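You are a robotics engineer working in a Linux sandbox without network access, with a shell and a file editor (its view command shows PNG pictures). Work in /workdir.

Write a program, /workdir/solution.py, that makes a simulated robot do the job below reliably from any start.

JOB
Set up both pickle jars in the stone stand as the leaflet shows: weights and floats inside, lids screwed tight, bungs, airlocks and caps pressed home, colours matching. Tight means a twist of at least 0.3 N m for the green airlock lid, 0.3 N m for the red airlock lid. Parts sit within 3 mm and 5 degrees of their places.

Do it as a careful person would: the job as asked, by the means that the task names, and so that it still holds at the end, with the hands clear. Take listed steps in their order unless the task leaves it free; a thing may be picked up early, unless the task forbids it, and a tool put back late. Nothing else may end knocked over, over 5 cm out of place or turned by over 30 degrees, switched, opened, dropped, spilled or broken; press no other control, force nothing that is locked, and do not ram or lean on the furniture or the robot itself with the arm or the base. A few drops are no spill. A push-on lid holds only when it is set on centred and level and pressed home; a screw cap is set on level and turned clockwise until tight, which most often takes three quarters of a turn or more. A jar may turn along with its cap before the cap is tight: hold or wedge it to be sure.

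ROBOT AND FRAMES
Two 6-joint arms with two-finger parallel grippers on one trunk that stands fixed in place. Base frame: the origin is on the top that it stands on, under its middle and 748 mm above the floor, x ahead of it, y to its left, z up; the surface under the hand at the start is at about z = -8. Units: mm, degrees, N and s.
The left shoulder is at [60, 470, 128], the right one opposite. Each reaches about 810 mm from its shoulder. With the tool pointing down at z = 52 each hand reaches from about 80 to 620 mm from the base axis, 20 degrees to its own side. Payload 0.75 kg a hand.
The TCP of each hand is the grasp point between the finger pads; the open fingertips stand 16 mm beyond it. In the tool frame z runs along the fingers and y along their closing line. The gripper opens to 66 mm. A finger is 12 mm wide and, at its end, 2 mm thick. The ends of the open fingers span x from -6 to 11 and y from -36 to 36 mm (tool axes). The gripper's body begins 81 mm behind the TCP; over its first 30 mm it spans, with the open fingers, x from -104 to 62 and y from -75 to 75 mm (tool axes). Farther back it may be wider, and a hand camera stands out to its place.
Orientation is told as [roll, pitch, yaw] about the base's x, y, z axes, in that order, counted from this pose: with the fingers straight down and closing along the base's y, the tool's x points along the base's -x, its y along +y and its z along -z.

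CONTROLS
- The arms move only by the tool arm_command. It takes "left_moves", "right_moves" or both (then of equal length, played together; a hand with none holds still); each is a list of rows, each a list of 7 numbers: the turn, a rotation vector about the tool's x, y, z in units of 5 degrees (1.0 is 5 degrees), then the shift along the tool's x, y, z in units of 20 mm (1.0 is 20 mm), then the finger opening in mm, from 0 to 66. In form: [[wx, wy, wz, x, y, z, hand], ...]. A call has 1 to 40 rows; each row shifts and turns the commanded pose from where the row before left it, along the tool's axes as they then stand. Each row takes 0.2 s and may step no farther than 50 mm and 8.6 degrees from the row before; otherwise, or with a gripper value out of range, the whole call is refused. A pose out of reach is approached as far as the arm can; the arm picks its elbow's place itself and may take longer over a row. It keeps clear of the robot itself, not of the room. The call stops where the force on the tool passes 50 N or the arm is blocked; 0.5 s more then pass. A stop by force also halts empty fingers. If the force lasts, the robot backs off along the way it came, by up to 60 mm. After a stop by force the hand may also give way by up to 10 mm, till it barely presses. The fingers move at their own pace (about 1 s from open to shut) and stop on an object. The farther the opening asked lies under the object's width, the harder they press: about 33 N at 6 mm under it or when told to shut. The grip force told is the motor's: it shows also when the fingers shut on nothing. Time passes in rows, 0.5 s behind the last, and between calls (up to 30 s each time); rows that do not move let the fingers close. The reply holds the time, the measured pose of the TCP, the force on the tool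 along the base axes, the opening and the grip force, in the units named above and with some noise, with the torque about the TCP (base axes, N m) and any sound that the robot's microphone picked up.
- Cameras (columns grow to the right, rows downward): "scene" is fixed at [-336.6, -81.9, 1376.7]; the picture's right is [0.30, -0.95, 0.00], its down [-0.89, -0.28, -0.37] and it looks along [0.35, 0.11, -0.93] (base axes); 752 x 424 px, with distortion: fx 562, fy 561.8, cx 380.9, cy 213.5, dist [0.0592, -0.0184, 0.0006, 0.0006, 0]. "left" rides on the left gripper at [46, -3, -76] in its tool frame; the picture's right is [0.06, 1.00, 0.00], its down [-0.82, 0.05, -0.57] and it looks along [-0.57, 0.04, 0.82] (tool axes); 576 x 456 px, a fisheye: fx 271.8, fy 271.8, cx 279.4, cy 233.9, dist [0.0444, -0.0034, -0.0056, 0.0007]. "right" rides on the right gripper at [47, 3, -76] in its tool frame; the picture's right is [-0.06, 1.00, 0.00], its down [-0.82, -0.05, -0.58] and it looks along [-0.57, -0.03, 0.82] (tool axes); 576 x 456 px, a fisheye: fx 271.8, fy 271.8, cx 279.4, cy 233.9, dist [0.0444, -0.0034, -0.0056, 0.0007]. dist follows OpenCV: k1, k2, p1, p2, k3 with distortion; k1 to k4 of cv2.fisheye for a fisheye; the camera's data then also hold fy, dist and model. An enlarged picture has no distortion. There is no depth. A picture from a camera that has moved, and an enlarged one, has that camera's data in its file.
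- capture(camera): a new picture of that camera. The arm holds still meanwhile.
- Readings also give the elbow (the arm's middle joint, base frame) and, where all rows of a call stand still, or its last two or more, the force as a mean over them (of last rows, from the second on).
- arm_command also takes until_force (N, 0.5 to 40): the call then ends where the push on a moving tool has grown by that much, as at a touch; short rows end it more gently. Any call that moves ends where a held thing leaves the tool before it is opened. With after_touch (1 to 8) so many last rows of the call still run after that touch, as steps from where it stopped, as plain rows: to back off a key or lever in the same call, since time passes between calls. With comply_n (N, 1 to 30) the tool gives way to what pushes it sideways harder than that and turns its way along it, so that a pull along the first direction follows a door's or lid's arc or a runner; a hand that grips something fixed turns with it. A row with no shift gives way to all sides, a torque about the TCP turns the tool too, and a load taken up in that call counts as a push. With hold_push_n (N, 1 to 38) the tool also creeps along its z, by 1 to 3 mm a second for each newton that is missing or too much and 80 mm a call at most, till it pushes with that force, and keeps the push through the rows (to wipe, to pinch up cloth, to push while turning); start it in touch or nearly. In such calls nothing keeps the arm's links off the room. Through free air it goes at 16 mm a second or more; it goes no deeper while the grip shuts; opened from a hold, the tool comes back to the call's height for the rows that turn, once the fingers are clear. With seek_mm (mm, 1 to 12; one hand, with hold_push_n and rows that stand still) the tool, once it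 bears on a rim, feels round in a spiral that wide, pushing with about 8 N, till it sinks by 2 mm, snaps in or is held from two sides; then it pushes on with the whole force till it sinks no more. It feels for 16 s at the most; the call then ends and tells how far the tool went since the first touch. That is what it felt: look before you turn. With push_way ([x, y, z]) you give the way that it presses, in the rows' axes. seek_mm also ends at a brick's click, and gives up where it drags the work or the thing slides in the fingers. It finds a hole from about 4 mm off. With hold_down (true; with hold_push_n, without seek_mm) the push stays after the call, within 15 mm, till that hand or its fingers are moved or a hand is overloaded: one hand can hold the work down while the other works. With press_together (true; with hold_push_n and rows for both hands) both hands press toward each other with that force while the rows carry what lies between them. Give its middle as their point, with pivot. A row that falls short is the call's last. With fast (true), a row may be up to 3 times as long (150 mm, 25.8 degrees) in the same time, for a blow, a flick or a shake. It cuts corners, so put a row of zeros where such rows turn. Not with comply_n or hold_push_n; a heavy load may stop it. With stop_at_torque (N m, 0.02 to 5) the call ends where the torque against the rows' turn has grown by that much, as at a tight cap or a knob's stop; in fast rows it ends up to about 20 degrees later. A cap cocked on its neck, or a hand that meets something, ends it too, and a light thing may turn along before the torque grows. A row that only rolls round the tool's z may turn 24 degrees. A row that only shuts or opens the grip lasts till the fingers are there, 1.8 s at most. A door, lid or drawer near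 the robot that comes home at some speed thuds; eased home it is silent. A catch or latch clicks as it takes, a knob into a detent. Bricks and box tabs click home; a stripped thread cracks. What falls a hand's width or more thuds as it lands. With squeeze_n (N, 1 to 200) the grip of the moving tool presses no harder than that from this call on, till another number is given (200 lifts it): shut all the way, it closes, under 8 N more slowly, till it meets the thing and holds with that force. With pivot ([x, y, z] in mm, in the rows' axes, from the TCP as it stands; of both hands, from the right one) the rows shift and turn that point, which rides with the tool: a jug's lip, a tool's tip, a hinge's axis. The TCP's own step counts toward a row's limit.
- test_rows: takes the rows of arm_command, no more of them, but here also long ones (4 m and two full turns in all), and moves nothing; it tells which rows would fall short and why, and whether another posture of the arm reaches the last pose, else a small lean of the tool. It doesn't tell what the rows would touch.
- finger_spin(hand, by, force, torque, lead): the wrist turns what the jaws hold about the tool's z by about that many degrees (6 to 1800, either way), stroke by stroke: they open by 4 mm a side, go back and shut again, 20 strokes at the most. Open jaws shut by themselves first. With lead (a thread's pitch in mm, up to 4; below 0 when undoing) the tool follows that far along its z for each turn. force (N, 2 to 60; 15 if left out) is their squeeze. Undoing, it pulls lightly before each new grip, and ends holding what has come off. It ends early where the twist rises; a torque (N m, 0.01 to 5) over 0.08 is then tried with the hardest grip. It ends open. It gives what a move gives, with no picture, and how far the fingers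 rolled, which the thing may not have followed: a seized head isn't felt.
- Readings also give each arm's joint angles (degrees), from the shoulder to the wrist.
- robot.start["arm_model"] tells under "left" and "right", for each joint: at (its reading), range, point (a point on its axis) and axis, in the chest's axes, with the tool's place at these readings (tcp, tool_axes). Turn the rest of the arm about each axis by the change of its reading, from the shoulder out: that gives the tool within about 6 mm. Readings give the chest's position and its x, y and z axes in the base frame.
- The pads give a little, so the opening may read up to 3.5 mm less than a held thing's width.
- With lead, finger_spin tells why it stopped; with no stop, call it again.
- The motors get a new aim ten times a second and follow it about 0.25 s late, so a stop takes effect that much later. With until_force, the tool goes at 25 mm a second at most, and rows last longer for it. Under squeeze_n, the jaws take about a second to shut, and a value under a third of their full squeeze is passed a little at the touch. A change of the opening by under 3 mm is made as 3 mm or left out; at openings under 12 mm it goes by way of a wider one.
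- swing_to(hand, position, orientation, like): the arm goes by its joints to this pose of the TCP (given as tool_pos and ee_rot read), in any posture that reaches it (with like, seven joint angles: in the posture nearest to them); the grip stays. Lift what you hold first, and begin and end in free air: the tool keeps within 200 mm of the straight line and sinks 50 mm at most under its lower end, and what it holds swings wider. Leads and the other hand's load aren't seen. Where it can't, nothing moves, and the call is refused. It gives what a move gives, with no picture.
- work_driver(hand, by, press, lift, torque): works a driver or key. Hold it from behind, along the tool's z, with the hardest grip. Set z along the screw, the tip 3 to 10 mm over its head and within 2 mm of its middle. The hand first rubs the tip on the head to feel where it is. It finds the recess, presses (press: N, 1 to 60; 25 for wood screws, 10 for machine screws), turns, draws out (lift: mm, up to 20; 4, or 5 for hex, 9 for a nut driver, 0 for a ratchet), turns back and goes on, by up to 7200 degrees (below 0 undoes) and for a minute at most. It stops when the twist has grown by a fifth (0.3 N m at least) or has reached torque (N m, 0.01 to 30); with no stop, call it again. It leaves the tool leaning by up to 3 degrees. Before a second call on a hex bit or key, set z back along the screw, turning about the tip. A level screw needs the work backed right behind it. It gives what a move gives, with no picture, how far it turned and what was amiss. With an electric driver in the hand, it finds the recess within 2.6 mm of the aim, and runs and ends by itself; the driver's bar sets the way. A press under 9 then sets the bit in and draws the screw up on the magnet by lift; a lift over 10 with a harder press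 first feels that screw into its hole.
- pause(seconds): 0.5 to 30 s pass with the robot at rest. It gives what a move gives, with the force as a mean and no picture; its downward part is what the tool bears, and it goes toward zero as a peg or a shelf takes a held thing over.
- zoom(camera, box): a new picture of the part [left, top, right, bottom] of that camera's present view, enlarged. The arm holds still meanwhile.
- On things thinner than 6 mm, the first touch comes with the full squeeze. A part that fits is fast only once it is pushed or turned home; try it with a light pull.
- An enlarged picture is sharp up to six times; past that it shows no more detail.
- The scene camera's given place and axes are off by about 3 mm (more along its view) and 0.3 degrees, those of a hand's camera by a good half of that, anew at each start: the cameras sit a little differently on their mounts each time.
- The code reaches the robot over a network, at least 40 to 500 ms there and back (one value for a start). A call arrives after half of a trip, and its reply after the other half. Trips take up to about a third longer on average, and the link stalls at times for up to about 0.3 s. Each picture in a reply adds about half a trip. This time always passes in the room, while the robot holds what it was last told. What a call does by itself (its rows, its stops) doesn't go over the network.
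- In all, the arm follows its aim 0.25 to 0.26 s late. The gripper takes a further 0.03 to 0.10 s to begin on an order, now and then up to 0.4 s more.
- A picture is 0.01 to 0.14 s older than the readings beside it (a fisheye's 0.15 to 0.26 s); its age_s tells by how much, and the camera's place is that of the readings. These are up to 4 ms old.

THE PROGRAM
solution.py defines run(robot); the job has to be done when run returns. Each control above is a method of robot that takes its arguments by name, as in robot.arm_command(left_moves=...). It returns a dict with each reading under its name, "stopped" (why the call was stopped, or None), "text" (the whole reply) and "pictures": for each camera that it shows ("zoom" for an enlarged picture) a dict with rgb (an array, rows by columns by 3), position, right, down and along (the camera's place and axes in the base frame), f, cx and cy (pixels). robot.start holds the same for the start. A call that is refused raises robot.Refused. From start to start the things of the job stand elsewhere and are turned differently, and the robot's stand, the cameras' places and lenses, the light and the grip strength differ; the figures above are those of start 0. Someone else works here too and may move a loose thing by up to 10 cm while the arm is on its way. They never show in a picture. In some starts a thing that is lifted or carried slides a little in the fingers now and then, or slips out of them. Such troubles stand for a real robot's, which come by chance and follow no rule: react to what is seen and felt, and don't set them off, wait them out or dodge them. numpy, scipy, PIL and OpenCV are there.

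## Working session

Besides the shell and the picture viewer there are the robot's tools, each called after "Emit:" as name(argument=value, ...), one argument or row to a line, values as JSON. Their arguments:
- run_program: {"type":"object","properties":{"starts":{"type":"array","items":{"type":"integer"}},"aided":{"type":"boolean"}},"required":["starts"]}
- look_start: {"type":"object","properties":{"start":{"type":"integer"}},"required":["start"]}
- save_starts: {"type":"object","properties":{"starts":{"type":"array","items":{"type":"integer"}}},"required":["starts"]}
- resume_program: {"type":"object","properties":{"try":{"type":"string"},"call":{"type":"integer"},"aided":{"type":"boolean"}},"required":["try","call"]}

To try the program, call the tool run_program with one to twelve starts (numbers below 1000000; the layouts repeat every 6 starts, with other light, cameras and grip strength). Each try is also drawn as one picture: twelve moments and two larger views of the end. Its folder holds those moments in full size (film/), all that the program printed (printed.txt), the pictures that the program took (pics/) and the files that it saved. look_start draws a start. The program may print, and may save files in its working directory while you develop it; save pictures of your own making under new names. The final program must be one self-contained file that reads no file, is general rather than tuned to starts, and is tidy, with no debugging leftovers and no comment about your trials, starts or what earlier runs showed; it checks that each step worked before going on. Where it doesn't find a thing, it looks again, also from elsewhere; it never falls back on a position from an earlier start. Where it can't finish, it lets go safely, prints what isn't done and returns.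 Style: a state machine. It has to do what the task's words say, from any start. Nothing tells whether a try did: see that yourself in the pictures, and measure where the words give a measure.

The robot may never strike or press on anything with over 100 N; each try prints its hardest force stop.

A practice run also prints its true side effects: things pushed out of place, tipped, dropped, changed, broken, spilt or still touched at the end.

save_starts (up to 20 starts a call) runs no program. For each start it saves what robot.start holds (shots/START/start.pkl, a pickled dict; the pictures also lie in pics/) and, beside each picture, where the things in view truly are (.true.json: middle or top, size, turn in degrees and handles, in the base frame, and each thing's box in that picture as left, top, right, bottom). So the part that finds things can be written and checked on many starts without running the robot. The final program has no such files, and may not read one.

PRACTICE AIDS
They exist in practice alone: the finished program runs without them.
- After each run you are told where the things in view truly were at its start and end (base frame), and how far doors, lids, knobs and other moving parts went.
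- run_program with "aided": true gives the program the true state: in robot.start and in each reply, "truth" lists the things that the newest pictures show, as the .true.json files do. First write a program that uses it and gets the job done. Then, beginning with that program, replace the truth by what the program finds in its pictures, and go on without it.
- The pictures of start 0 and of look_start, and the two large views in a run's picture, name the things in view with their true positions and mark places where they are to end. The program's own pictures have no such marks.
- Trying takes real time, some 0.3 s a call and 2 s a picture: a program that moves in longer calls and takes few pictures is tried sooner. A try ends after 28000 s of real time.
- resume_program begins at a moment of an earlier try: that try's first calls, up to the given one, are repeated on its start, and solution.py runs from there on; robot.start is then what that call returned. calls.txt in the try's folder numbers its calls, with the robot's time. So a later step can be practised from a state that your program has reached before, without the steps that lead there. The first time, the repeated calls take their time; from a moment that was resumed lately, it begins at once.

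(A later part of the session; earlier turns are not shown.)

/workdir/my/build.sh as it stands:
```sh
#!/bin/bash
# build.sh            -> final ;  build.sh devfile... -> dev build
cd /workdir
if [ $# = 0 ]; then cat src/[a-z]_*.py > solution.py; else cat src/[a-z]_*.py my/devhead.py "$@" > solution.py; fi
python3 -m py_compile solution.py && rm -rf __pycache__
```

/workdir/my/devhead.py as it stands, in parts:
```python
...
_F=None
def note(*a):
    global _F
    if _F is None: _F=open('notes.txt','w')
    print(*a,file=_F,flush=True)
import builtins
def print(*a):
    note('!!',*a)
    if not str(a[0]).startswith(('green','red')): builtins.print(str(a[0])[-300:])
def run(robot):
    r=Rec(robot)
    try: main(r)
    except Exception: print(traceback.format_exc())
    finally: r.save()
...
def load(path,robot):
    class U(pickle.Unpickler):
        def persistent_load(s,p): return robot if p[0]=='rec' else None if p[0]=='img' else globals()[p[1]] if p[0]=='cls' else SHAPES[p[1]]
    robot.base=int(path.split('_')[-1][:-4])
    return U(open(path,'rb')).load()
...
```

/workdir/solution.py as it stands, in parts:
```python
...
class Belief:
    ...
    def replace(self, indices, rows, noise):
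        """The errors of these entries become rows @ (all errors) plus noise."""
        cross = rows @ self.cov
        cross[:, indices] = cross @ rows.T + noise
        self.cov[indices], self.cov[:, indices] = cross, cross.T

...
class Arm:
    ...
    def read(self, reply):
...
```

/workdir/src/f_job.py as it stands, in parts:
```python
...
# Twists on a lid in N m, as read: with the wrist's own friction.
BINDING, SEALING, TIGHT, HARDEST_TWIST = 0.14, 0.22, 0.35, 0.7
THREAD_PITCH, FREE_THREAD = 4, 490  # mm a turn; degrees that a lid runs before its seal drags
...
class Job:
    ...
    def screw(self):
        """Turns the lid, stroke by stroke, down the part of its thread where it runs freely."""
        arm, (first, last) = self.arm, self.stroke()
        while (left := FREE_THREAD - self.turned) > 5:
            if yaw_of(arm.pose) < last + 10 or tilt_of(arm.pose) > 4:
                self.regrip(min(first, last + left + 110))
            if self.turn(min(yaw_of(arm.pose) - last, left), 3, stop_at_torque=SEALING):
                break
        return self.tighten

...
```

```bash
cd /workdir && cat src/c_world.py
```

```text
# ---------------------------------------------------------------------------- estimation

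def variances(shift, rise, tilt, turn):
    """Covariance of a twist: sideways and upward in mm, tilt and turn in degrees."""
    return np.diag(np.square([shift, shift, rise, tilt * DEG, tilt * DEG, turn * DEG]))


class Belief:
    """Mean and covariance of everything that is estimated."""

    def __init__(self):
        self.x, self.cov = np.zeros(0), np.zeros((0, 0))

    def add(self, sigmas):
        indices = np.arange(len(sigmas)) + len(self.x)
        self.x = np.r_[self.x, np.zeros(len(sigmas))]
        self.cov = np.pad(self.cov, (0, len(sigmas)))
        self.cov[indices, indices] = np.square(sigmas)
        return indices

    def replace(self, indices, rows, noise):
        """The errors of these entries become rows @ (all errors) plus noise."""
        cross = rows @ self.cov
        cross[:, indices] = cross @ rows.T + noise
        self.cov[indices], self.cov[:, indices] = cross, cross.T

    def absorb(self, pose_of, rows, fit):
        gain = self.cov @ rows.T @ np.linalg.inv(fit.spread)
        target = fit.expected @ nudge(rows @ gain @ fit.twist)
        self.x = self.x + gain @ fit.twist
        self.x += gain @ between(pose_of(self.x), target)
        self.cov -= gain @ (fit.spread - fit.remaining) @ gain.T
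        self.cov = (self.cov + self.cov.T) / 2


class Linkage:
    """One arm's chain of joints, with the errors that its readings don't show."""

    JOINTS = [0, 1, 3, 4, 5, 6]
    OFFSET, GAIN, SAG = slice(0, 6), slice(6, 12), slice(12, 14)
    LINKS, LOCAL, MOUNT = slice(14, 44), slice(44, 50), slice(50, 56)
    LOCAL_NOISE = variances(0.9, 0.9, 0.2, 0.15)

    def __init__(self, start, side, belief):
        model, chest = start['arm_model'][side], np.array(start['chest position'])
        self.zero, self.limits, axes, points = (np.array(model[key], float)[self.JOINTS]
                                                for key in ('at', 'range', 'axis', 'point'))
        self.zero, self.limits = self.zero * DEG, self.limits * DEG
        self.axes, self.points = unit(axes), points + chest
        self.tool_at_zero = frame(model['tcp'] + chest,
                                  Rotation.from_matrix(np.transpose(model['tool_axes'])).as_rotvec())
        self.lens = inverse(read_pose(start, side)) @ camera_pose(start['pictures'][side])
        self.belief, self.last_look = belief, self.zero
        self.indices = belief.add(np.r_[
            [3 * DEG] * 6, [1 * DEG] * 6, [1 * DEG] * 2, [4] * 3, [1 * DEG] * 3,
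            ([1] * 3 + [0.3 * DEG] * 3) * 4, np.diag(self.LOCAL_NOISE) ** 0.5,
            [1.3, 1.3, 1.8], [0.2 * DEG] * 3])

    def chain(self, joints, x=None):
        """The pose of each joint's link and of the tool: as read, or with the errors in x."""
        error = np.zeros(len(self.indices)) if x is None else x[self.indices]
        angles = (joints - self.zero) * (1 + error[self.GAIN]) + error[self.OFFSET]
        angles[1:3] += error[self.SAG] * np.sin([joints[1], joints[1] + joints[2]])
        flaws = np.r_[error[self.LINKS], error[self.LOCAL]].reshape(6, 6)
        pose, links, previous = np.eye(4), [], np.zeros(3)
        for axis, point, angle, flaw in zip(self.axes, self.points, angles, flaws):
            pose = pose @ frame(point - previous + flaw[:3], flaw[3:]) @ frame(turn=axis * angle)
            links.append(pose)
            previous = point
        return links, pose @ frame(-previous) @ self.tool_at_zero

    def tool(self, joints, x=None):
        return self.chain(joints, x)[1]

    def mount(self, x):
        return self.lens @ nudge(x[self.indices[self.MOUNT]])

    def solve(self, goal, joints, x=None, tip=None):
        """The joint angles near the given ones that put the tool at goal.

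        With tip, a point of the tool, the wrist stays as it is and only that point is placed.
        """
        used, offset = (6, np.eye(4)) if tip is None else (3, frame(tip))
        for _ in range(25):
            links, tool = self.chain(joints, x)
            tool = tool @ offset
            miss = (between(tool, goal @ offset).reshape(2, 3) @ tool[:3, :3].T).ravel()
            axes = np.array([link[:3, :3] @ axis for link, axis in zip(links, self.axes)])
            levers = tool[:3, 3] - np.array([link[:3, 3] for link in links])
            jacobian = np.c_[np.cross(axes, levers), axes].T
            step = np.pad(np.linalg.solve(jacobian[:used, :used], miss[:used]), (0, 6 - used))
            joints = joints + step * min(1, 0.5 / (abs(step).max() + 1e-12))
            if abs(step).max() < 1e-3:
                break
        return joints

    def forget(self, travel):
        """The local error fades, and a new one grows, as the arm travels this many mm."""
        kept, local = np.exp(-0.5 * (travel / 110) ** 2), self.indices[self.LOCAL]
        self.belief.x[local] *= kept
        self.belief.replace(local, kept * np.eye(len(self.belief.x))[local],
                            (1 - kept ** 2) * self.LOCAL_NOISE)

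    def look_from(self, joints):
        self.forget(np.linalg.norm((joints - self.last_look) * (400, 400, 400, 200, 200, 0)))
        self.last_look = joints


def read_pose(reply, side):
    turn = Rotation.from_euler('xyz', reply[side + '_ee_rot'], degrees=True)
    return frame(reply[side + '_tool_pos'], turn.as_rotvec()) @ DOWN


def camera_pose(picture):
    axes = np.transpose([picture[key] for key in ('right', 'down', 'along')])
    return frame(picture['position'], Rotation.from_matrix(axes).as_rotvec())


class Thing:
    """A part's estimated pose: in the room, or in the tool's frame while an arm holds it.

    Once it is seated on a base, it moves with that base.
    """

    def __init__(self, belief, kind, colour=None):
        self.belief, self.kind, self.colour, self.shape = belief, kind, colour, SHAPES[kind]
        self.indices = belief.add(np.ones(6))
        self.anchor = self.holder = self.base = None

    def __str__(self):
        return f'{self.colour} {self.kind}' if self.colour else self.kind

    @property
    def looks(self):
        """The colour that its face shows."""
        if self.kind == 'jar':
            return {'green': 'tomato', 'red': 'pepper'}[self.colour]
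        return 'pale' if self.kind in ('stand', 'weight', 'float') else self.colour

    @property
    def stack(self):
        """The thing and all that it sits on, from the top down."""
        return [self, *self.base.stack] if self.base else [self]

    @property
    def known(self):
        return self.stack[-1].anchor is not None

    def at(self, x):
        pose = self.anchor @ nudge(x[self.indices])
        return self.base.at(x) @ pose if self.base else pose

    @property
    def pose(self):
        return self.at(self.belief.x)

    @property
    def place(self):
        """The pose in the room, held or not."""
        return self.holder.pose @ self.pose if self.holder else self.pose

    def corners(self, margin):
        size = self.shape.radius + margin
        return carry(self.place, np.vstack([loop(circle(size, 8), z) for z in (0, self.shape.height)]))

    def define(self, pose_of, noise, holder=None, base=None):
        """From now on the thing is at pose_of(state) from its holder or base, give or take noise."""
        x = self.belief.x
        anchor, rows = pose_of(x), slopes(pose_of, x, range(len(x)))
        self.belief.replace(self.indices, rows, noise)
        self.anchor, self.holder, self.base = anchor, holder, base
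        x[self.indices] = 0

    def loosen(self, noise):
        self.belief.cov[np.ix_(self.indices, self.indices)] += noise


# The share of a thing's edges that a picture has to bear out: to follow it, and to find it anew.
SUPPORT = {'stand': (0.72, 0.72), 'jar': (0.48, 0.48), 'weight': (0.6, 0.72), 'lid': (0.55, 0.62),
           'bung': (0.55, 0.62), 'airlock': (0.6, 0.65), 'float': (0.5, 0.5), 'cap': (0.6, 0.7)}


class World:
    """All that the robot knows of the room, and how pictures add to it."""

    def __init__(self):
        self.belief, self.things, self.arms = Belief(), [], []
        self.table_index = self.belief.add([8])[0]

    def table(self, x):
        return x[self.table_index] - 8

    def new(self, kind, colour=None):
        self.things.append(Thing(self.belief, kind, colour))
        return self.things[-1]

    def camera(self, view, x):
        return view.arm.linkage.tool(view.joints, x) @ view.arm.linkage.mount(x)

    def in_camera(self, view, thing, x):
        if thing.holder is view.arm:
            return inverse(view.arm.linkage.mount(x)) @ thing.at(x)
        return inverse(self.camera(view, x)) @ thing.at(x)

    def in_view(self, view):
        return [t for t in self.things if t.known and t.holder in (None, view.arm)]

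    def finger(self, view, side, x):
        return inverse(view.arm.linkage.mount(x)) @ frame((0, side * view.arm.opening / 2, 0))

    def calibrate_mount(self, view):
        """Finds where the camera truly sits on the hand, from the outline of the open fingers."""
        linkage = view.arm.linkage

        def jaws(x):
            return inverse(linkage.mount(x))

        rows = slopes(jaws, self.belief.x, linkage.indices[Linkage.MOUNT])
        fit = Fit(view, OPEN_JAWS, jaws(self.belief.x), rows @ self.belief.cov @ rows.T, []).run()
        if fit is not None and fit.support > 0.7:
            self.belief.absorb(jaws, rows, fit)

    def screens(self, view, thing):
        x = self.belief.x
        return ([(FINGERS[side], self.finger(view, side, x)) for side in FINGERS]
                + [(POST, inverse(self.camera(view, x)))]
                + [(other.shape, self.in_camera(view, other, x))
                   for other in self.in_view(view) if other is not thing])

    def match(self, view, thing, slack=None):
        """Fits the thing where it is expected, or up to about slack (a covariance) from there."""
        pose_of = functools.partial(self.in_camera, view, thing)
        rows = slopes(pose_of, self.belief.x,
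                      np.concatenate([part.indices for part in (view.arm.linkage, *thing.stack)]))
        spread = rows @ self.belief.cov @ rows.T
        if slack is not None:
            spread += rows[:, thing.indices] @ slack @ rows[:, thing.indices].T
        fit = Fit(view, thing.shape, pose_of(self.belief.x), spread, self.screens(view, thing))
        return pose_of, rows, fit.run()

    def merit(self, thing, fit):
        """The share of the edges that the picture bears out, or 0 if the fit isn't believable."""
        return fit.support if fit and fit.support > SUPPORT[thing.kind][0] and fit.surprise < 5.5 else 0.0

    def observe(self, view, thing, slack=None):
        """True if the thing is there, False if it isn't, None if the picture can't tell.

        With slack, it may also have moved by about that much.
        """
        pose_of, rows, fit = self.match(view, thing)
        if slack is not None and self.merit(thing, fit) < 0.85:
            moved = self.match(view, thing, slack)[2]
            if self.merit(thing, moved) > self.merit(thing, fit) + 0.1:
                thing.loosen(slack)
                fit = moved
        if not self.merit(thing, fit):
            return False if fit is not None and fit.share > 0.45 else None
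        self.belief.absorb(pose_of, rows, fit)
        if thing.kind == 'stand' and fit.share > 0.7:
            view.balance(np.median(fit.face_colours(), axis=0))
        return True

    def landmarks(self, view):
        """The things that stand wholly in the picture."""
        back = inverse(self.camera(view, self.belief.x))
        return [thing for thing in self.in_view(view) if thing.holder is None
                and view.shows(view.project(carry(back, thing.corners(0)))).mean() > 0.6]

    def candidates(self, view, thing, middle, reach, level):
        """Places and yaws within reach of middle where the picture resembles the thing."""
        shape, back = thing.shape, inverse(self.camera(view, self.belief.x))
        ticks = np.arange(-reach, reach, 4.0 if thing.kind in ('stand', 'jar') else 2.0)
        grid = np.stack(np.meshgrid(ticks + middle[0], ticks + middle[1], level), -1).reshape(-1, 3)
        grid = grid[view.shows(view.project(carry(back, grid + (0, 0, shape.height))), 8)]
        if thing.kind != 'stand':
            grid = grid[grid[:, 1] * view.arm.outward > 0]
        coloured = likeness(view.rgb, thing.looks)
        for other in self.in_view(view):
            if thing not in other.stack and other.kind != 'stand':
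                outline = carry(self.in_camera(view, other, self.belief.x), np.vstack(other.shape.lines))
                if outline[:, 2].min() > 10:
                    cv2.fillConvexPoly(coloured, cv2.convexHull(np.int32(view.project(outline))), 0)
        points, ways, numbers = shape.edges(np.array([0, 0, 300.0]), shape.radius / 4)
        top = points[:, 2] > shape.height - 6
        found = []
        for yaw in range(0, 180, 5) if thing.kind == 'stand' else [0]:
            def pixels(places, local):
                return view.project(carry(back, places[:, None] + carry(upright((0, 0, 0), yaw), local)))
            share = view.nearest(coloured, pixels(grid, shape.face)).mean(1)
            likely = share > (0.25 if thing.kind == 'jar' else 0.6)
            places, score = grid[likely], share[likely]
            if thing.kind != 'jar':
                here = pixels(places, points[top])
                normals = unit(pixels(places, (points + ways)[top]) - here)[..., ::-1] * (1, -1)
                score = view.edgeness(here, normals, shape.faint, 1 + (thing.kind == 'stand')).mean(1)
            found.append(np.c_[places, np.full(len(places), yaw), score])
        found, chosen = np.vstack(found), []
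        while len(found) and len(chosen) < 7:
            best = found[found[:, 4].argmax()]
            near = np.linalg.norm(found[:, :2] - best[:2], axis=1) < min(shape.radius, 25)
            if thing.kind == 'jar':
                best = found[near & (found[:, 4] > 0.9 * best[4])].mean(0)
            chosen += [best[:4] + (0, 0, 0, yaw)
                       for yaw in (range(-30, 50, 15) if thing.kind == 'jar' else [0])]
            found = found[~near]
        return chosen

    def put_on_ray(self, view, thing, place, rest, doubt):
        """Stands the thing, rest above the table, where the picture shows this place."""
        height = thing.shape.height * (0.6 if thing.kind == 'jar' else 1)
        camera = self.camera(view, self.belief.x)
        sighted = inverse(camera) @ upright(place[:3] + (0, 0, height), place[3])

        def standing(x):
            camera = self.camera(view, x)
            eye, point = camera[:3, 3], (camera @ sighted)[:3, 3]
            level = self.table(x) + rest + height + x[thing.indices[2]]
            hit = eye + (point - eye) * (level - eye[2]) / (point[2] - eye[2])
            return upright(hit - (0, 0, height), yaw_of(camera @ sighted))

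        self.belief.x[thing.indices] = 0
        self.belief.replace(thing.indices, np.zeros((6, len(self.belief.x))), np.eye(6) * doubt ** 2)
        shift, turn = {'jar': (4, 5), 'stand': (3, 3)}.get(thing.kind, (1.5, 1))
        thing.define(standing, variances(shift, 0.1, 1.5 if thing.kind == 'airlock' else 0.2, turn))

    def find(self, view, thing, middle, reach, rest, doubt=0.3):
        """Searches the picture for the thing, standing rest (give or take doubt) over the table."""
        others = [t.pose[:2, 3] for t in self.in_view(view) if thing not in t.stack and t.holder is None]
        bare, rated = all(t.base is not thing for t in self.things), []
        for place in self.candidates(view, thing, middle, reach, self.table(self.belief.x) + rest):
            if all(np.linalg.norm(place[:2] - other) > 22 for other in others):
                self.put_on_ray(view, thing, place, rest, doubt)
                fit = self.match(view, thing)[2]
                if (self.merit(thing, fit) and fit.colour_share(thing.looks) > 0.45
                        and fit.support * fit.share > (SUPPORT[thing.kind][1] if bare else 0.3)
                        and (thing.kind != 'cap' or fit.mottle() < 0.1)):
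                    rated.append((fit.support, len(rated), place))
        if rated:
            self.put_on_ray(view, thing, max(rated)[2], rest, doubt)
        if not (rated and self.observe(view, thing)):
            thing.anchor = None
        return thing.known
```

```bash
cd /workdir && cat src/d_arm.py src/e_room.py; cat my/sum.py
```

```text
# ---------------------------------------------------------------------------- moving

OPEN, FULL_SQUEEZE = 66, 200


class Arm:
    """Moves one hand to true poses, and takes pictures with its camera.

    Each joint trails its aim: by a sag under the arm's weight, and by a play from friction in
    the way it turns. The aim leads by both, and each free move improves what is known of them.
    """

    # With the upper arm upright, and what is added for each radian that it leans forward.
    SAG = np.array([(0, -0.85, -0.37, 0.1, 0.14, 0), (0, -1, 0, 0, 0, 0)]) * DEG
    PLAY = np.array([(0.14, 0.96, 0.46, 0.1, 0.25, 0.18), (0, 0.56, 0, 0, 0, 0)]) * DEG
    LEAST_TURN = np.array([0.07, 0.08, 0.08, 0.2, 0.2, 0.2]) * DEG
    STIFFNESS = 350e3  # of a large joint, in N mm a radian

    def __init__(self, robot, side, world):
        self.robot, self.side, self.world = robot, side, world
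        self.outward = 1 if side == 'left' else -1
        self.linkage = Linkage(robot.start, side, world.belief)
        self.grip, self.load, self.heard, self.cast = OPEN, 0, '', np.ones(3)
        self.more_sag, self.more_play, self.doubt = np.zeros(6), np.zeros(6), 0.4
        self.adrift = True  # whether the aim is known only roughly
        self.read(robot.start)
        self.aim = self.joints + 0.6 * self.lag(self.joints, 0)
        self.wide_view = View(robot.start['pictures'][side], self, self.joints)
        world.arms.append(self)

    def read(self, reply):
        rough = np.array(reply[self.side + '_joint angles'])[Linkage.JOINTS] * DEG
        self.joints = self.linkage.solve(read_pose(reply, self.side), rough)
        self.opening = reply[self.side + '_opening']
        self.force = np.array(reply[self.side + '_contact_force'])
        self.torque = np.array(reply[self.side + '_ft_torque'])
        if reply.get('stopped'):
            self.guess_aim()

    def guess_aim(self):
        self.aim = self.joints + np.clip(0, self.lag(self.joints, -1), self.lag(self.joints, 1))
        self.adrift, self.doubt = True, 0.4

    def restate_aim(self):
        """Rows are steps from the last aim, and a stop changes that aim. This sets it outright."""
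        if not self.adrift:
            return
        aim = self.linkage.tool(self.aim)
        angles = Rotation.from_matrix((aim @ DOWN)[:3, :3]).as_euler('xyz', degrees=True)
        self.read(self.robot.swing_to(hand=self.side, position=aim[:3, 3].tolist(), orientation=angles.tolist(),
                                      like=np.insert(self.aim / DEG, 2, 0).tolist()))
        self.adrift, self.doubt = False, 0.4

    @property
    def pose(self):
        return self.linkage.tool(self.joints, self.world.belief.x)

    def path(self, goals, speed, tip=None):
        """Joint angles, row by row, along straight ways through the goals; it eases in and out."""
        poses, x = [self.pose, *np.reshape(goals, (-1, 4, 4))], self.world.belief.x
        ways = [between(a, b) for a, b in zip(poses, poses[1:])]
        marks = np.cumsum([0] + [max(np.linalg.norm(way[:3]), np.linalg.norm(way[3:]) / DEG * 6, 1e-3)
                                 for way in ways])
        count = int(np.ceil(1.2 * marks[-1] / (speed * 0.2) + 0.5))
        joints = [self.joints]
        for t in np.arange(1, count + 1) / count:
            eased = t - 0.2 * np.sin(2 * np.pi * t) / (2 * np.pi)
            leg, part = divmod(np.interp(eased * marks[-1] - 1e-6, marks, range(len(marks))), 1)
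            joints.append(self.linkage.solve(poses[int(leg)] @ nudge(ways[int(leg)] * part),
                                             joints[-1], x, tip))
        return np.array(joints)

    def lean(self, push):
        """How far the aim has to lie beyond the joints for the tool to press down this hard."""
        links, tool = self.linkage.chain(self.joints)
        levers = [np.cross(link[:3, :3] @ axis, (tool - link)[:3, 3])[2]
                  for link, axis in zip(links[:3], self.linkage.axes)]
        return -push * np.pad(levers, (0, 3)) / self.STIFFNESS

    def lag(self, joints, way):
        """How far the joints trail their aim at these angles, as they turn this way (1 or -1)."""
        reach, weight = joints[..., 1:2], self.lean(self.load)
        sag = self.SAG[0] + reach * self.SAG[1] - weight + self.more_sag
        play = self.PLAY[0] + reach * self.PLAY[1] + 0.35 * weight + self.more_play
        return sag + way * np.maximum(play, 0.05 * DEG)

    def follow(self, path, push=None, rest=1, **options):
        """Sends the joints along a path. Returns why the arm stopped early, or None.

        push is the force to end with where the tool is in touch, and None in free air.
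        """
        sag, turn = self.lag(path[0], 0), np.ptp(path, axis=0)
        way = np.clip((self.aim - path[0] - sag) / (self.lag(path[0], 1) - sag), -1, 1)
        strain = self.aim - path[0] - self.lag(path[0], way)
        ways = np.where(turn > self.LEAST_TURN, np.sign(np.diff(path, axis=0)), way)
        if push:
            ways[:, 1:3] = np.minimum(ways[:, 1:3] + push / 5, 1)
        if push is None:
            final = strain * (ways[-1] * way > 0) * np.clip(1.5 - turn / (0.6 * DEG), 0, 1)
        else:
            final = self.lean(push)
        aims = path[1:] + self.lag(path[1:], ways) + np.linspace(strain, final, len(path))[1:]
        stopped = self.send([self.aim, *aims], rest, **options)
        if push is None and not stopped:
            miss = (path[-1] + final - self.joints) * (turn > self.LEAST_TURN)
            miss = np.clip(miss, -0.8 * DEG, 0.8 * DEG)
            self.more_sag += (0.2 + self.doubt) * miss
            self.more_play += 0.1 * ways[-1] * miss
            self.doubt *= 0.7
        return stopped

    def rows(self, aims, rest=0):
        poses = [self.linkage.tool(aim) for aim in aims]
        steps = [between(a, b) for a, b in zip(poses, poses[1:])] + [np.zeros(6)] * rest
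        return np.array([[*step[3:] / DEG / 5, *step[:3] / 20, self.grip] for step in steps]).tolist()

    def send(self, aims, rest, **options):
        rows = self.rows(aims, rest)
        for first in range(0, len(rows), 40):
            reply = self.robot.arm_command(**{self.side + '_moves': rows[first:first + 40]}, **options)
            self.aim = aims[min(first + 40, len(aims) - 1)]
            self.heard += str(reply.get('heard') or '')
            for arm in self.world.arms:
                arm.read(reply)
            if reply['stopped']:
                return reply['stopped']
            if short := re.search(r'out of reach.*short by ([\d.]+) mm', reply['text']):
                self.adrift = True
                if float(short[1]) > 2:
                    self.guess_aim()
                    return 'out of reach'
        return None

    def reaches(self, goals):
        path = self.path(goals, 500)
        rows = self.rows([self.aim, *(path + self.lag(path, 0))[1:]])
        return f'{self.side} hand would fall short' not in self.robot.test_rows(**{self.side + '_moves': rows})

    def go(self, goals, speed=170, tip=None, **options):
        return self.follow(self.path(goals, speed, tip), **options)

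    def set_grip(self, opening, **options):
        self.grip = opening
        self.send([self.aim], 1, **options)

    def roll(self, angle):
        """Turns about the tool's z by the last joint alone, so that push and twist are kept up."""
        way = np.sign(self.linkage.axes[5] @ self.linkage.tool_at_zero[:3, 2])
        self.send([self.aim, self.aim + (0, 0, 0, 0, 0, way * angle * DEG)], 2)

    def offset(self, goal, tip):
        return carry(goal, tip) - carry(self.pose, tip)

    def line_up(self, goal, tip, within=0.6, rise=1.5):
        """Brings a point of the tool to its place at goal. The wrist, which sticks and slips
        most, is left alone once it is nearly right."""
        for _ in range(7):
            off, askew = self.offset(goal, tip), between(self.pose, goal)[3:] / DEG
            if np.linalg.norm(askew[:2]) > 1 or abs(askew[2]) > 1.5 or abs(off[2]) > max(rise, 3.5):
                self.go(goal, 40)
            elif np.linalg.norm(off[:2]) > within or abs(off[2]) > rise:
                self.go(lifted(goal, -off[2] * (abs(off[2]) < 0.6 * rise)), 20, tip)
            else:
                break

    def picture(self, points=None):
        """The camera's whole view, or its part that shows these points of the room, enlarged."""
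        if points is None:
            picture = self.robot.capture(camera=self.side)['pictures'][self.side]
        else:
            camera = self.pose @ self.linkage.mount(self.world.belief.x)
            pixels = np.clip(self.wide_view.project(carry(inverse(camera), points)), 0, self.wide_view.size)
            half = np.clip(np.ptp(pixels, axis=0).max() / 2 + 8, 48, 170)
            middle = np.clip((pixels.min(0) + pixels.max(0)) / 2, half, self.wide_view.size - half)
            box = np.r_[middle - half, middle + half].astype(int).tolist()
            picture = self.robot.zoom(camera=self.side, box=box)['pictures']['zoom']
        joints = self.linkage.solve(camera_pose(picture) @ inverse(self.linkage.lens), self.joints)
        self.linkage.look_from(joints)
        return View(picture, self, joints)


# ---------------------------------------------------------------------------- keeping clear

class Route:
    """Plans where one hand, with what it carries, can be without touching anything."""

    def __init__(self, arm):
        self.arm, self.world = arm, arm.world

    def slabs(self):
        """The hand as boxes in the tool's axes: x from, x to, half width, height over the TCP."""
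        jaw = (self.arm.grip or self.arm.opening) / 2
        slabs = [(-8, 14, jaw + 8, -16), (-22, 21, jaw + 18, 12), (-26, 22, jaw + 45, 32),
                 (20, 66, 25, 55), (-104, 62, 75, 78)]
        for load in self.world.things:
            if load.holder is self.arm:
                size = load.shape.radius + 3
                slabs.append((-size, size, size, -load.pose[2, 3]))
        return np.array(slabs, float)

    def obstacles(self, ignored):
        """Upright cylinders: x, y, radius, top."""
        things = [(*t.pose[:2, 3], t.shape.radius, t.pose[2, 3] + t.shape.height)
                  for t in self.world.things
                  if t.known and t.holder is None and t not in ignored]
        return np.array(things + [(0, 0, 50, 80), (0, 0, 24, 900)])

    def gaps(self, pose, ignored=()):
        """For each obstacle and slab: the gap sideways, and the TCP height that clears its top."""
        obstacles, (back, front, half, height), slope = self.obstacles(ignored), self.slabs().T, pose[2, 0]
        x, y = ((obstacles[:, :2] - pose[:2, 3]) @ pose[:2, :2]).T[..., None]
        x = x + slope * height
        gaps = np.hypot(x - np.clip(x, back, front), y - np.clip(y, -half, half)) - obstacles[:, 2:3]
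        return gaps, obstacles[:, 3:] - height - np.minimum(slope * back, slope * front)

    def room(self, pose, ignored):
        """How much room the hand has at this pose; none where the wrist can't roll that far."""
        gaps, heights = self.gaps(pose, ignored)
        way = pose[:2, 3] - self.arm.linkage.points[0, :2]
        roll = yaw_of(pose) - np.arctan2(way[1], way[0]) / DEG
        return np.maximum(gaps, pose[2, 3] - heights).min() if abs(roll) < 162 else -99

    def best(self, poses, ignored):
        """The number of the pose in reach, with enough room, that is most upright and best points
        the hand's bulk across the table. None if there is none."""
        rooms = np.array([self.room(pose, ignored) for pose in poses])
        costs = [0.03 * abs(yaw_of(pose) + 90 * self.arm.outward) + 0.1 * tilt_of(pose) for pose in poses]
        ranking = [k for k in np.argsort(costs - np.minimum(rooms, 22)) if rooms[k] > min(rooms.max() - 3, 3)]
        for margin, k in itertools.product((6, 0), ranking[:60]):
            toward_shoulder = unit(self.arm.linkage.points[0, :2] - poses[k][:2, 3])
            if self.arm.reaches(self.way_to(frame(margin * np.r_[toward_shoulder, -0.5]) @ poses[k])):
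                return k
        return None

    def way_to(self, goal):
        """Poses that lead up, across and down to goal."""
        start = self.arm.pose
        count = int(max(np.linalg.norm((goal - start)[:2, 3]) / 25, abs(yaw_of(goal) - yaw_of(start)) / 15))
        poses, height = [], max(start[2, 3], goal[2, 3])
        for t in np.linspace(0, 1, count + 2):
            pose = pointing_down(start[:3, 3] + t * (goal - start)[:3, 3],
                                 yaw_of(start) + t * (yaw_of(goal) - yaw_of(start)))
            while 0 < t < 1 and self.gaps(pose)[0][-1].min() < 8:
                pose[:2, 3] += 3 * unit(pose[:2, 3])
            gaps, heights = self.gaps(pose)
            height = max(height, *(heights[:-1][gaps[:-1] < 25] + 22), 0)
            poses.append(pose)
        return [lifted(pose, height - pose[2, 3]) for pose in poses] + [goal]


# short account of full runs
import sys,re,pickle,collections,numpy as np
HOME={'jar':61,'weight':110,'lid':124.5,'bung':138,'airlock':166.5,'float':180,'cap':200}
for run in sys.argv[1:]:
    L=pickle.load(open(run+'/log.pkl','rb')); T={}; lines=open(run+'/notes.txt').read().split('\n')
    heard=collections.Counter(str(r.get('heard')) for _,_,r in L if r.get('heard'))
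    for _,_,r in L:
        for t in r.get('truth') or []:
            if 'size' in t: T[t['name'].split()[-1],t['centre'][1]>T.get(('stand',0),{'centre':[0,0]})['centre'][1] if 'stand' not in t['name'] else 0]=t
    bad=[f"{k}{'RL'[int(s)]} {t['centre']} t{t['tilt']}" for (k,s),t in T.items() if k in HOME and (abs(t['centre'][2]-T['stand',0]['centre'][2]-HOME[k])>1.1 or t['tilt']>2 or np.linalg.norm(np.subtract(t['centre'],T['jar',s]['centre'])[:2])>2.3)]
    worst=[]
    for l in lines:
        m=re.match(r'## placed (\w+ \w+) \[(.*)\] tilt (\S+)(.*)setb',l)
        if m:
            o=np.array(m[2].split(),float)
            if np.linalg.norm(o[:2])>1.6 or abs(o[2])>1.6 or float(m[3])>2 or 'lid' in m[1]: worst.append(f"{m[1]} {o} t{m[3]}{m[4]}".replace('  ',' ') if 'lid' not in m[1] or abs(o).max()>1.6 else m[4].strip())
    fails=[' '.join(l.split()[1:]) for l in lines if l.startswith('  look') and re.search(r'(?<!stand):[FN]|stand:F',l) and not re.search('bung:[FN]|airlock:N',l)]
    fz=max(max(abs(r[s+'_contact_force'][2]) for s in('left','right')) for _,_,r in L if 'left_contact_force' in r)
    print(run[5:],dict(heard),f'Fmax {fz:.0f}','tamp'*sum(l.startswith('==') and ' tamp ' in l for l in lines),'TRUTH-BAD '+'; '.join(bad) if bad else 'truth ok' if T else '','|','; '.join(worst),'|','; '.join(fails[:4]),'| setbacks',[b.split()[-1]+a[2:] for a,b in zip(lines,lines[1:]) if 'SETBACK' in b][:5])
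```

```bash
cd /workdir && python3 - <<'E'
s=open('my/devhead.py').read()
s=s.replace("_F=None\ndef note","import builtins\n_F=None\ndef note").replace("    print(*a,file=_F,flush=True)\nimport builtins\n","    builtins.print(*a,file=_F,flush=True)\n")
open('my/devhead.py','w').write(s)
s=open('src/f_job.py').read()
s=s.replace("BINDING, SEALING, TIGHT, HARDEST_TWIST = 0.14, 0.22, 0.35, 0.7","BINDING, SEALING, TIGHT, HARDEST_TWIST = 0.14, 0.22, 0.35, 0.7")
s=s.replace("stop_at_torque=SEALING","stop_at_torque=TIGHT")
open('src/f_job.py','w').write(s)
E
my/build.sh my/full.py && cat > my/smoke.py <<'E'
import sys,pickle,os,importlib.util,tempfile
os.chdir(tempfile.mkdtemp())
spec=importlib.util.spec_from_file_location('sol','/workdir/solution.py'); m=importlib.util.module_from_spec(spec); sys.modules['sol']=m; spec.loader.exec_module(m)
class Done(BaseException): pass
class R:
    class Refused(Exception): pass
    start=pickle.load(open('/workdir/shots/0/start.pkl','rb'))
    def __getattr__(s,n):
        def f(**k): raise Done(n)
        return f
try: m.run(R())
except Done as e: print('smoke ok, first call',e)
E
python3 my/smoke.py; rm -rf __pycache__
```

```text
smoke ok, first call arm_command
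```

Emit:
run_program(
  starts=[26,30,33,34,35,36],
  aided=true,
)

```text
start 26: the program ran to its end; ended at 746 s after 534 calls; force stops 0; side effects: none; picture: runs/025_start26/film.png
truly, at the start (base frame, mm): jar stand middle [164.0, 13.0, 10.0], turned -69.0 degrees; green tomato jar middle [236.0, 210.0, 69.0], turned -91.0 degrees; pickle weight middle [243.0, 320.0, 16.0], turned -91.0 degrees; airlock float middle [47.0, 270.0, 20.0], turned -91.0 degrees; red pepper jar middle [211.0, -168.0, 69.0], turned -94.0 degrees; pickle weight middle [208.0, -278.0, 16.0], turned -94.0 degrees; airlock float middle [17.0, -211.0, 20.0], turned -94.0 degrees; green airlock lid middle [141.0, 211.0, 14.0], turned -91.0 degrees; green bung middle [61.0, 207.0, 14.0], turned -91.0 degrees; green airlock middle [153.0, 326.0, 42.0], turned -91.0 degrees; green airlock cap middle [63.0, 333.0, 9.0], turned -91.0 degrees; red airlock lid middle [117.0, -160.0, 14.0], turned -94.0 degrees; red bung middle [37.0, -149.0, 14.0], turned -94.0 degrees; red airlock middle [118.0, -276.0, 42.0], turned -94.0 degrees; red airlock cap middle [27.0, -275.0, 9.0], turned -94.0 degrees; pickling leaflet middle [412.0, 0.0, 126.0], turned -99.0 degrees
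truly, at the end (base frame, mm): jar stand middle [162.0, 14.0, 10.0], turned -72.0 degrees; green tomato jar middle [146.0, 63.0, 71.0], turned -72.0 degrees; pickle weight middle [146.0, 63.0, 120.0], turned -136.0 degrees; red pepper jar middle [178.0, -35.0, 71.0], turned -72.0 degrees; pickle weight middle [179.0, -34.0, 120.0], turned -58.0 degrees; airlock float middle [178.0, -37.0, 190.0], turned -96.0 degrees; green airlock lid middle [146.0, 63.0, 134.0], turned -35.0 degrees; green bung middle [146.0, 63.0, 148.0], turned -113.0 degrees; green airlock middle [146.0, 63.0, 176.0], turned -90.0 degrees; green airlock cap middle [146.0, 63.0, 210.0], turned -102.0 degrees; red airlock lid middle [178.0, -35.0, 134.0], turned 64.0 degrees; red bung middle [178.0, -35.0, 148.0], turned -104.0 degrees; red airlock middle [178.0, -35.0, 176.0], turned -97.0 degrees; red airlock cap middle [178.0, -35.0, 210.0], turned -95.0 degrees; tomato board middle [146.0, 266.0, 8.0], turned -91.0 degrees; pepper board middle [117.0, -216.0, 8.0], turned -94.0 degrees
Both jars are set up.

start 30: the program ran to its end; ended at 848 s after 528 calls; force stops 0; side effects: none; picture: runs/025_start30/film.png
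truly, at the start (base frame, mm): jar stand middle [149.0, 8.0, 9.0], turned -71.0 degrees; green tomato jar middle [254.0, 225.0, 68.0], turned -84.0 degrees; pickle weight middle [248.0, 335.0, 15.0], turned -84.0 degrees; airlock float middle [59.0, 264.0, 19.0], turned -84.0 degrees; red pepper jar middle [267.0, -188.0, 68.0], turned -94.0 degrees; pickle weight middle [264.0, -298.0, 15.0], turned -94.0 degrees; airlock float middle [74.0, -232.0, 19.0], turned -94.0 degrees; green airlock lid middle [159.0, 216.0, 13.0], turned -84.0 degrees; green bung middle [80.0, 203.0, 13.0], turned -84.0 degrees; green airlock middle [158.0, 331.0, 41.0], turned -84.0 degrees; green airlock cap middle [68.0, 329.0, 8.0], turned -84.0 degrees; red airlock lid middle [173.0, -181.0, 13.0], turned -94.0 degrees; red bung middle [93.0, -170.0, 13.0], turned -94.0 degrees; red airlock middle [174.0, -296.0, 41.0], turned -94.0 degrees; red airlock cap middle [84.0, -296.0, 8.0], turned -94.0 degrees; pickling leaflet middle [452.0, 32.0, 125.0], turned -86.0 degrees
truly, at the end (base frame, mm): jar stand middle [149.0, 9.0, 9.0], turned -72.0 degrees; green tomato jar middle [133.0, 58.0, 70.0], turned -74.0 degrees; pickle weight middle [132.0, 58.0, 119.0], turned -128.0 degrees; red pepper jar middle [165.0, -41.0, 70.0], turned -74.0 degrees; pickle weight middle [164.0, -40.0, 119.0], turned -59.0 degrees; airlock float middle [165.0, -40.0, 189.0], turned -96.0 degrees; green airlock lid middle [133.0, 58.0, 134.0], turned -146.0 degrees; green bung middle [133.0, 58.0, 147.0], turned -91.0 degrees; green airlock middle [133.0, 58.0, 176.0], turned -86.0 degrees; green airlock cap middle [133.0, 58.0, 209.0], turned -87.0 degrees; red airlock lid middle [165.0, -41.0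, 134.0], turned -147.0 degrees; red bung middle [165.0, -41.0, 147.0], turned -73.0 degrees; red airlock middle [165.0, -41.0, 176.0], turned -98.0 degrees; red airlock cap middle [165.0, -41.0, 209.0], turned -96.0 degrees; tomato board middle [159.0, 272.0, 7.0], turned -84.0 degrees; pepper board middle [173.0, -236.0, 7.0], turned -94.0 degrees
Both jars are set up.

start 33: the program ran to its end; ended at 943 s after 552 calls; force stops 0; side effects: none; picture: runs/025_start33/film.png
truly, at the start (base frame, mm): jar stand middle [223.0, -15.0, 11.0], turned -93.0 degrees; green tomato jar middle [262.0, 217.0, 70.0], turned -86.0 degrees; pickle weight middle [259.0, 327.0, 17.0], turned -86.0 degrees; airlock float middle [69.0, 261.0, 21.0], turned -86.0 degrees; red pepper jar middle [215.0, -189.0, 70.0], turned -88.0 degrees; pickle weight middle [224.0, -299.0, 17.0], turned -88.0 degrees; airlock float middle [28.0, -255.0, 21.0], turned -88.0 degrees; green airlock lid middle [168.0, 210.0, 15.0], turned -86.0 degrees; green bung middle [88.0, 199.0, 15.0], turned -86.0 degrees; green airlock middle [169.0, 325.0, 43.0], turned -86.0 degrees; green airlock cap middle [79.0, 325.0, 10.0], turned -86.0 degrees; red airlock lid middle [120.0, -193.0, 15.0], turned -88.0 degrees; red bung middle [40.0, -191.0, 15.0], turned -88.0 degrees; red airlock middle [135.0, -307.0, 43.0], turned -88.0 degrees; red airlock cap middle [45.0, -317.0, 10.0], turned -88.0 degrees; pickling leaflet middle [438.0, -36.0, 127.0], turned -101.0 degrees
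truly, at the end (base frame, mm): jar stand middle [208.0, -12.0, 11.0], turned -108.0 degrees; green tomato jar middle [224.0, 37.0, 72.0], turned -109.0 degrees; pickle weight middle [224.0, 36.0, 121.0], turned -143.0 degrees; red pepper jar middle [192.0, -61.0, 72.0], turned -108.0 degrees; pickle weight middle [193.0, -59.0, 121.0], turned -162.0 degrees; green airlock lid middle [224.0, 37.0, 136.0], turned -40.0 degrees; green bung middle [224.0, 37.0, 149.0], turned -82.0 degrees; green airlock middle [224.0, 37.0, 177.0], turned -83.0 degrees; green airlock cap middle [224.0, 37.0, 211.0], turned -79.0 degrees; red airlock lid middle [192.0, -61.0, 136.0], turned 63.0 degrees; red bung middle [192.0, -61.0, 149.0], turned -86.0 degrees; red airlock middle [192.0, -61.0, 177.0], turned -80.0 degrees; red airlock cap middle [192.0, -61.0, 211.0], turned -86.0 degrees; tomato board middle [169.0, 265.0, 9.0], turned -86.0 degrees; pepper board middle [126.0, -248.0, 9.0], turned -87.0 degrees; checked towel middle [305.0, -599.0, 16.0], its own corners [[277.0, -590.0, -5.0], [402.0, -549.0, -5.0], [407.0, -639.0, -5.0], [156.0, -691.0, -5.0]], 23% lying open
Both jars are set up.

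start 34: the program ran to its end; ended at 778 s after 535 calls; force stops 0; side effects: none; picture: runs/025_start34/film.png
truly, at the start (base frame, mm): jar stand middle [168.0, -22.0, 13.0], turned -82.0 degrees; green tomato jar middle [194.0, 178.0, 72.0], turned -85.0 degrees; pickle weight middle [190.0, 288.0, 19.0], turned -85.0 degrees; airlock float middle [0.0, 220.0, 23.0], turned -85.0 degrees; red pepper jar middle [191.0, -202.0, 72.0], turned -92.0 degrees; pickle weight middle [193.0, -312.0, 19.0], turned -92.0 degrees; airlock float middle [0.0, -254.0, 23.0], turned -92.0 degrees; green airlock lid middle [99.0, 170.0, 17.0], turned -85.0 degrees; green bung middle [20.0, 158.0, 16.0], turned -85.0 degrees; green airlock middle [100.0, 285.0, 44.0], turned -85.0 degrees; green airlock cap middle [10.0, 284.0, 12.0], turned -85.0 degrees; red airlock lid middle [97.0, -199.0, 17.0], turned -92.0 degrees; red bung middle [17.0, -191.0, 16.0], turned -92.0 degrees; red airlock middle [103.0, -314.0, 44.0], turned -92.0 degrees; red airlock cap middle [13.0, -317.0, 12.0], turned -92.0 degrees; pickling leaflet middle [381.0, -1.0, 129.0], turned -91.0 degrees
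truly, at the end (base frame, mm): jar stand middle [168.0, -22.0, 13.0], turned -83.0 degrees; green tomato jar middle [161.0, 30.0, 74.0], turned -84.0 degrees; red pepper jar middle [174.0, -74.0, 74.0], turned -83.0 degrees; pickle weight middle [174.0, -74.0, 123.0], turned -59.0 degrees; green airlock lid middle [161.0, 30.0, 137.0], turned -38.0 degrees; green bung middle [161.0, 30.0, 151.0], turned -91.0 degrees; green airlock middle [161.0, 30.0, 179.0], turned -88.0 degrees; green airlock cap middle [161.0, 30.0, 213.0], turned -88.0 degrees; red airlock lid middle [174.0, -74.0, 137.0], turned 89.0 degrees; red bung middle [174.0, -74.0, 151.0], turned -93.0 degrees; red airlock middle [174.0, -74.0, 179.0], turned -95.0 degrees; red airlock cap middle [174.0, -74.0, 213.0], turned -95.0 degrees; pepper board middle [100.0, -254.0, 11.0], turned -92.0 degrees; tomato board middle [99.0, 226.0, 11.0], turned -85.0 degrees; checked towel middle [325.0, -611.0, 18.0], its own corners [[297.0, -605.0, -3.0], [416.0, -550.0, -3.0], [431.0, -639.0, -3.0], [188.0, -719.0, -3.0]], 23% lying open; pickling leaflet middle [381.0, -1.0, 129.0], turned -91.0 degrees
Both jars are set up.

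start 35: the program ran to its end; ended at 816 s after 539 calls; force stops 0; side effects: none; picture: runs/025_start35/film.png
truly, at the start (base frame, mm): jar stand middle [130.0, -1.0, 11.0], turned -101.0 degrees; green tomato jar middle [227.0, 190.0, 70.0], turned -89.0 degrees; pickle weight middle [231.0, 300.0, 17.0], turned -89.0 degrees; airlock float middle [37.0, 245.0, 21.0], turned -89.0 degrees; red pepper jar middle [210.0, -191.0, 70.0], turned -100.0 degrees; pickle weight middle [197.0, -300.0, 17.0], turned -100.0 degrees; airlock float middle [13.0, -216.0, 21.0], turned -100.0 degrees; green airlock lid middle [133.0, 188.0, 15.0], turned -89.0 degrees; green airlock middle [141.0, 304.0, 43.0], turned -89.0 degrees; green airlock cap middle [51.0, 308.0, 10.0], turned -89.0 degrees; red airlock lid middle [116.0, -175.0, 15.0], turned -100.0 degrees; red bung middle [38.0, -157.0, 15.0], turned -100.0 degrees; red airlock middle [107.0, -290.0, 43.0], turned -100.0 degrees; red airlock cap middle [17.0, -281.0, 10.0], turned -100.0 degrees; pickling leaflet middle [432.0, -45.0, 127.0], turned -94.0 degrees; tomato board middle [137.0, 243.0, 9.0], turned -89.0 degrees
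truly, at the end (base frame, mm): jar stand middle [130.0, -2.0, 11.0], turned -101.0 degrees; green tomato jar middle [140.0, 49.0, 72.0], turned -101.0 degrees; pickle weight middle [139.0, 48.0, 121.0], turned -125.0 degrees; red pepper jar middle [120.0, -53.0, 72.0], turned -103.0 degrees; pickle weight middle [120.0, -52.0, 121.0], turned -148.0 degrees; airlock float middle [120.0, -52.0, 191.0], turned -103.0 degrees; green airlock lid middle [140.0, 49.0, 135.0], turned -31.0 degrees; green bung middle [140.0, 49.0, 149.0], turned -125.0 degrees; green airlock middle [140.0, 49.0, 177.0], turned -87.0 degrees; green airlock cap middle [140.0, 49.0, 211.0], turned -90.0 degrees; red airlock lid middle [120.0, -53.0, 135.0], turned -112.0 degrees; red bung middle [120.0, -53.0, 149.0], turned -129.0 degrees; red airlock middle [120.0, -53.0, 177.0], turned -101.0 degrees; red airlock cap middle [120.0, -53.0, 211.0], turned -102.0 degrees; tomato board middle [137.0, 245.0, 9.0], turned -89.0 degrees; pepper board middle [112.0, -230.0, 9.0], turned -100.0 degrees
Both jars are set up.

start 36: the program ran to its end; ended at 794 s after 545 calls; force stops 0; side effects: none; picture: runs/025_start36/film.png
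truly, at the start (base frame, mm): jar stand middle [149.0, 8.0, 9.0], turned -71.0 degrees; green tomato jar middle [254.0, 225.0, 68.0], turned -84.0 degrees; pickle weight middle [248.0, 335.0, 15.0], turned -84.0 degrees; airlock float middle [59.0, 264.0, 19.0], turned -84.0 degrees; red pepper jar middle [267.0, -188.0, 68.0], turned -94.0 degrees; pickle weight middle [264.0, -298.0, 15.0], turned -94.0 degrees; airlock float middle [74.0, -232.0, 19.0], turned -94.0 degrees; green airlock lid middle [159.0, 216.0, 13.0], turned -84.0 degrees; green bung middle [80.0, 203.0, 13.0], turned -84.0 degrees; green airlock middle [158.0, 331.0, 41.0], turned -84.0 degrees; green airlock cap middle [68.0, 328.0, 8.0], turned -84.0 degrees; red airlock lid middle [173.0, -181.0, 13.0], turned -94.0 degrees; red bung middle [93.0, -170.0, 13.0], turned -94.0 degrees; red airlock middle [174.0, -296.0, 41.0], turned -94.0 degrees; red airlock cap middle [84.0, -296.0, 8.0], turned -94.0 degrees; pickling leaflet middle [452.0, 32.0, 125.0], turned -86.0 degrees
truly, at the end (base frame, mm): jar stand middle [149.0, 8.0, 9.0], turned -71.0 degrees; green tomato jar middle [133.0, 58.0, 70.0], turned -72.0 degrees; pickle weight middle [133.0, 57.0, 119.0], turned -126.0 degrees; red pepper jar middle [166.0, -42.0, 70.0], turned -72.0 degrees; pickle weight middle [166.0, -42.0, 119.0], turned -99.0 degrees; green airlock lid middle [133.0, 58.0, 134.0], turned -155.0 degrees; green bung middle [133.0, 58.0, 147.0], turned -90.0 degrees; green airlock middle [133.0, 58.0, 176.0], turned -82.0 degrees; green airlock cap middle [133.0, 58.0, 209.0], turned -84.0 degrees; red airlock lid middle [166.0, -42.0, 134.0], turned -146.0 degrees; red bung middle [166.0, -42.0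, 147.0], turned -75.0 degrees; red airlock middle [166.0, -42.0, 176.0], turned -96.0 degrees; red airlock cap middle [166.0, -42.0, 209.0], turned -96.0 degrees; tomato board middle [159.0, 271.0, 7.0], turned -84.0 degrees; pepper board middle [174.0, -237.0, 7.0], turned -94.0 degrees; checked towel middle [347.0, -580.0, 15.0], its own corners [[319.0, -572.0, -7.0], [441.0, -523.0, -7.0], [452.0, -613.0, -7.0], [206.0, -682.0, -6.0]], 23% lying open
Both jars are set up.
```

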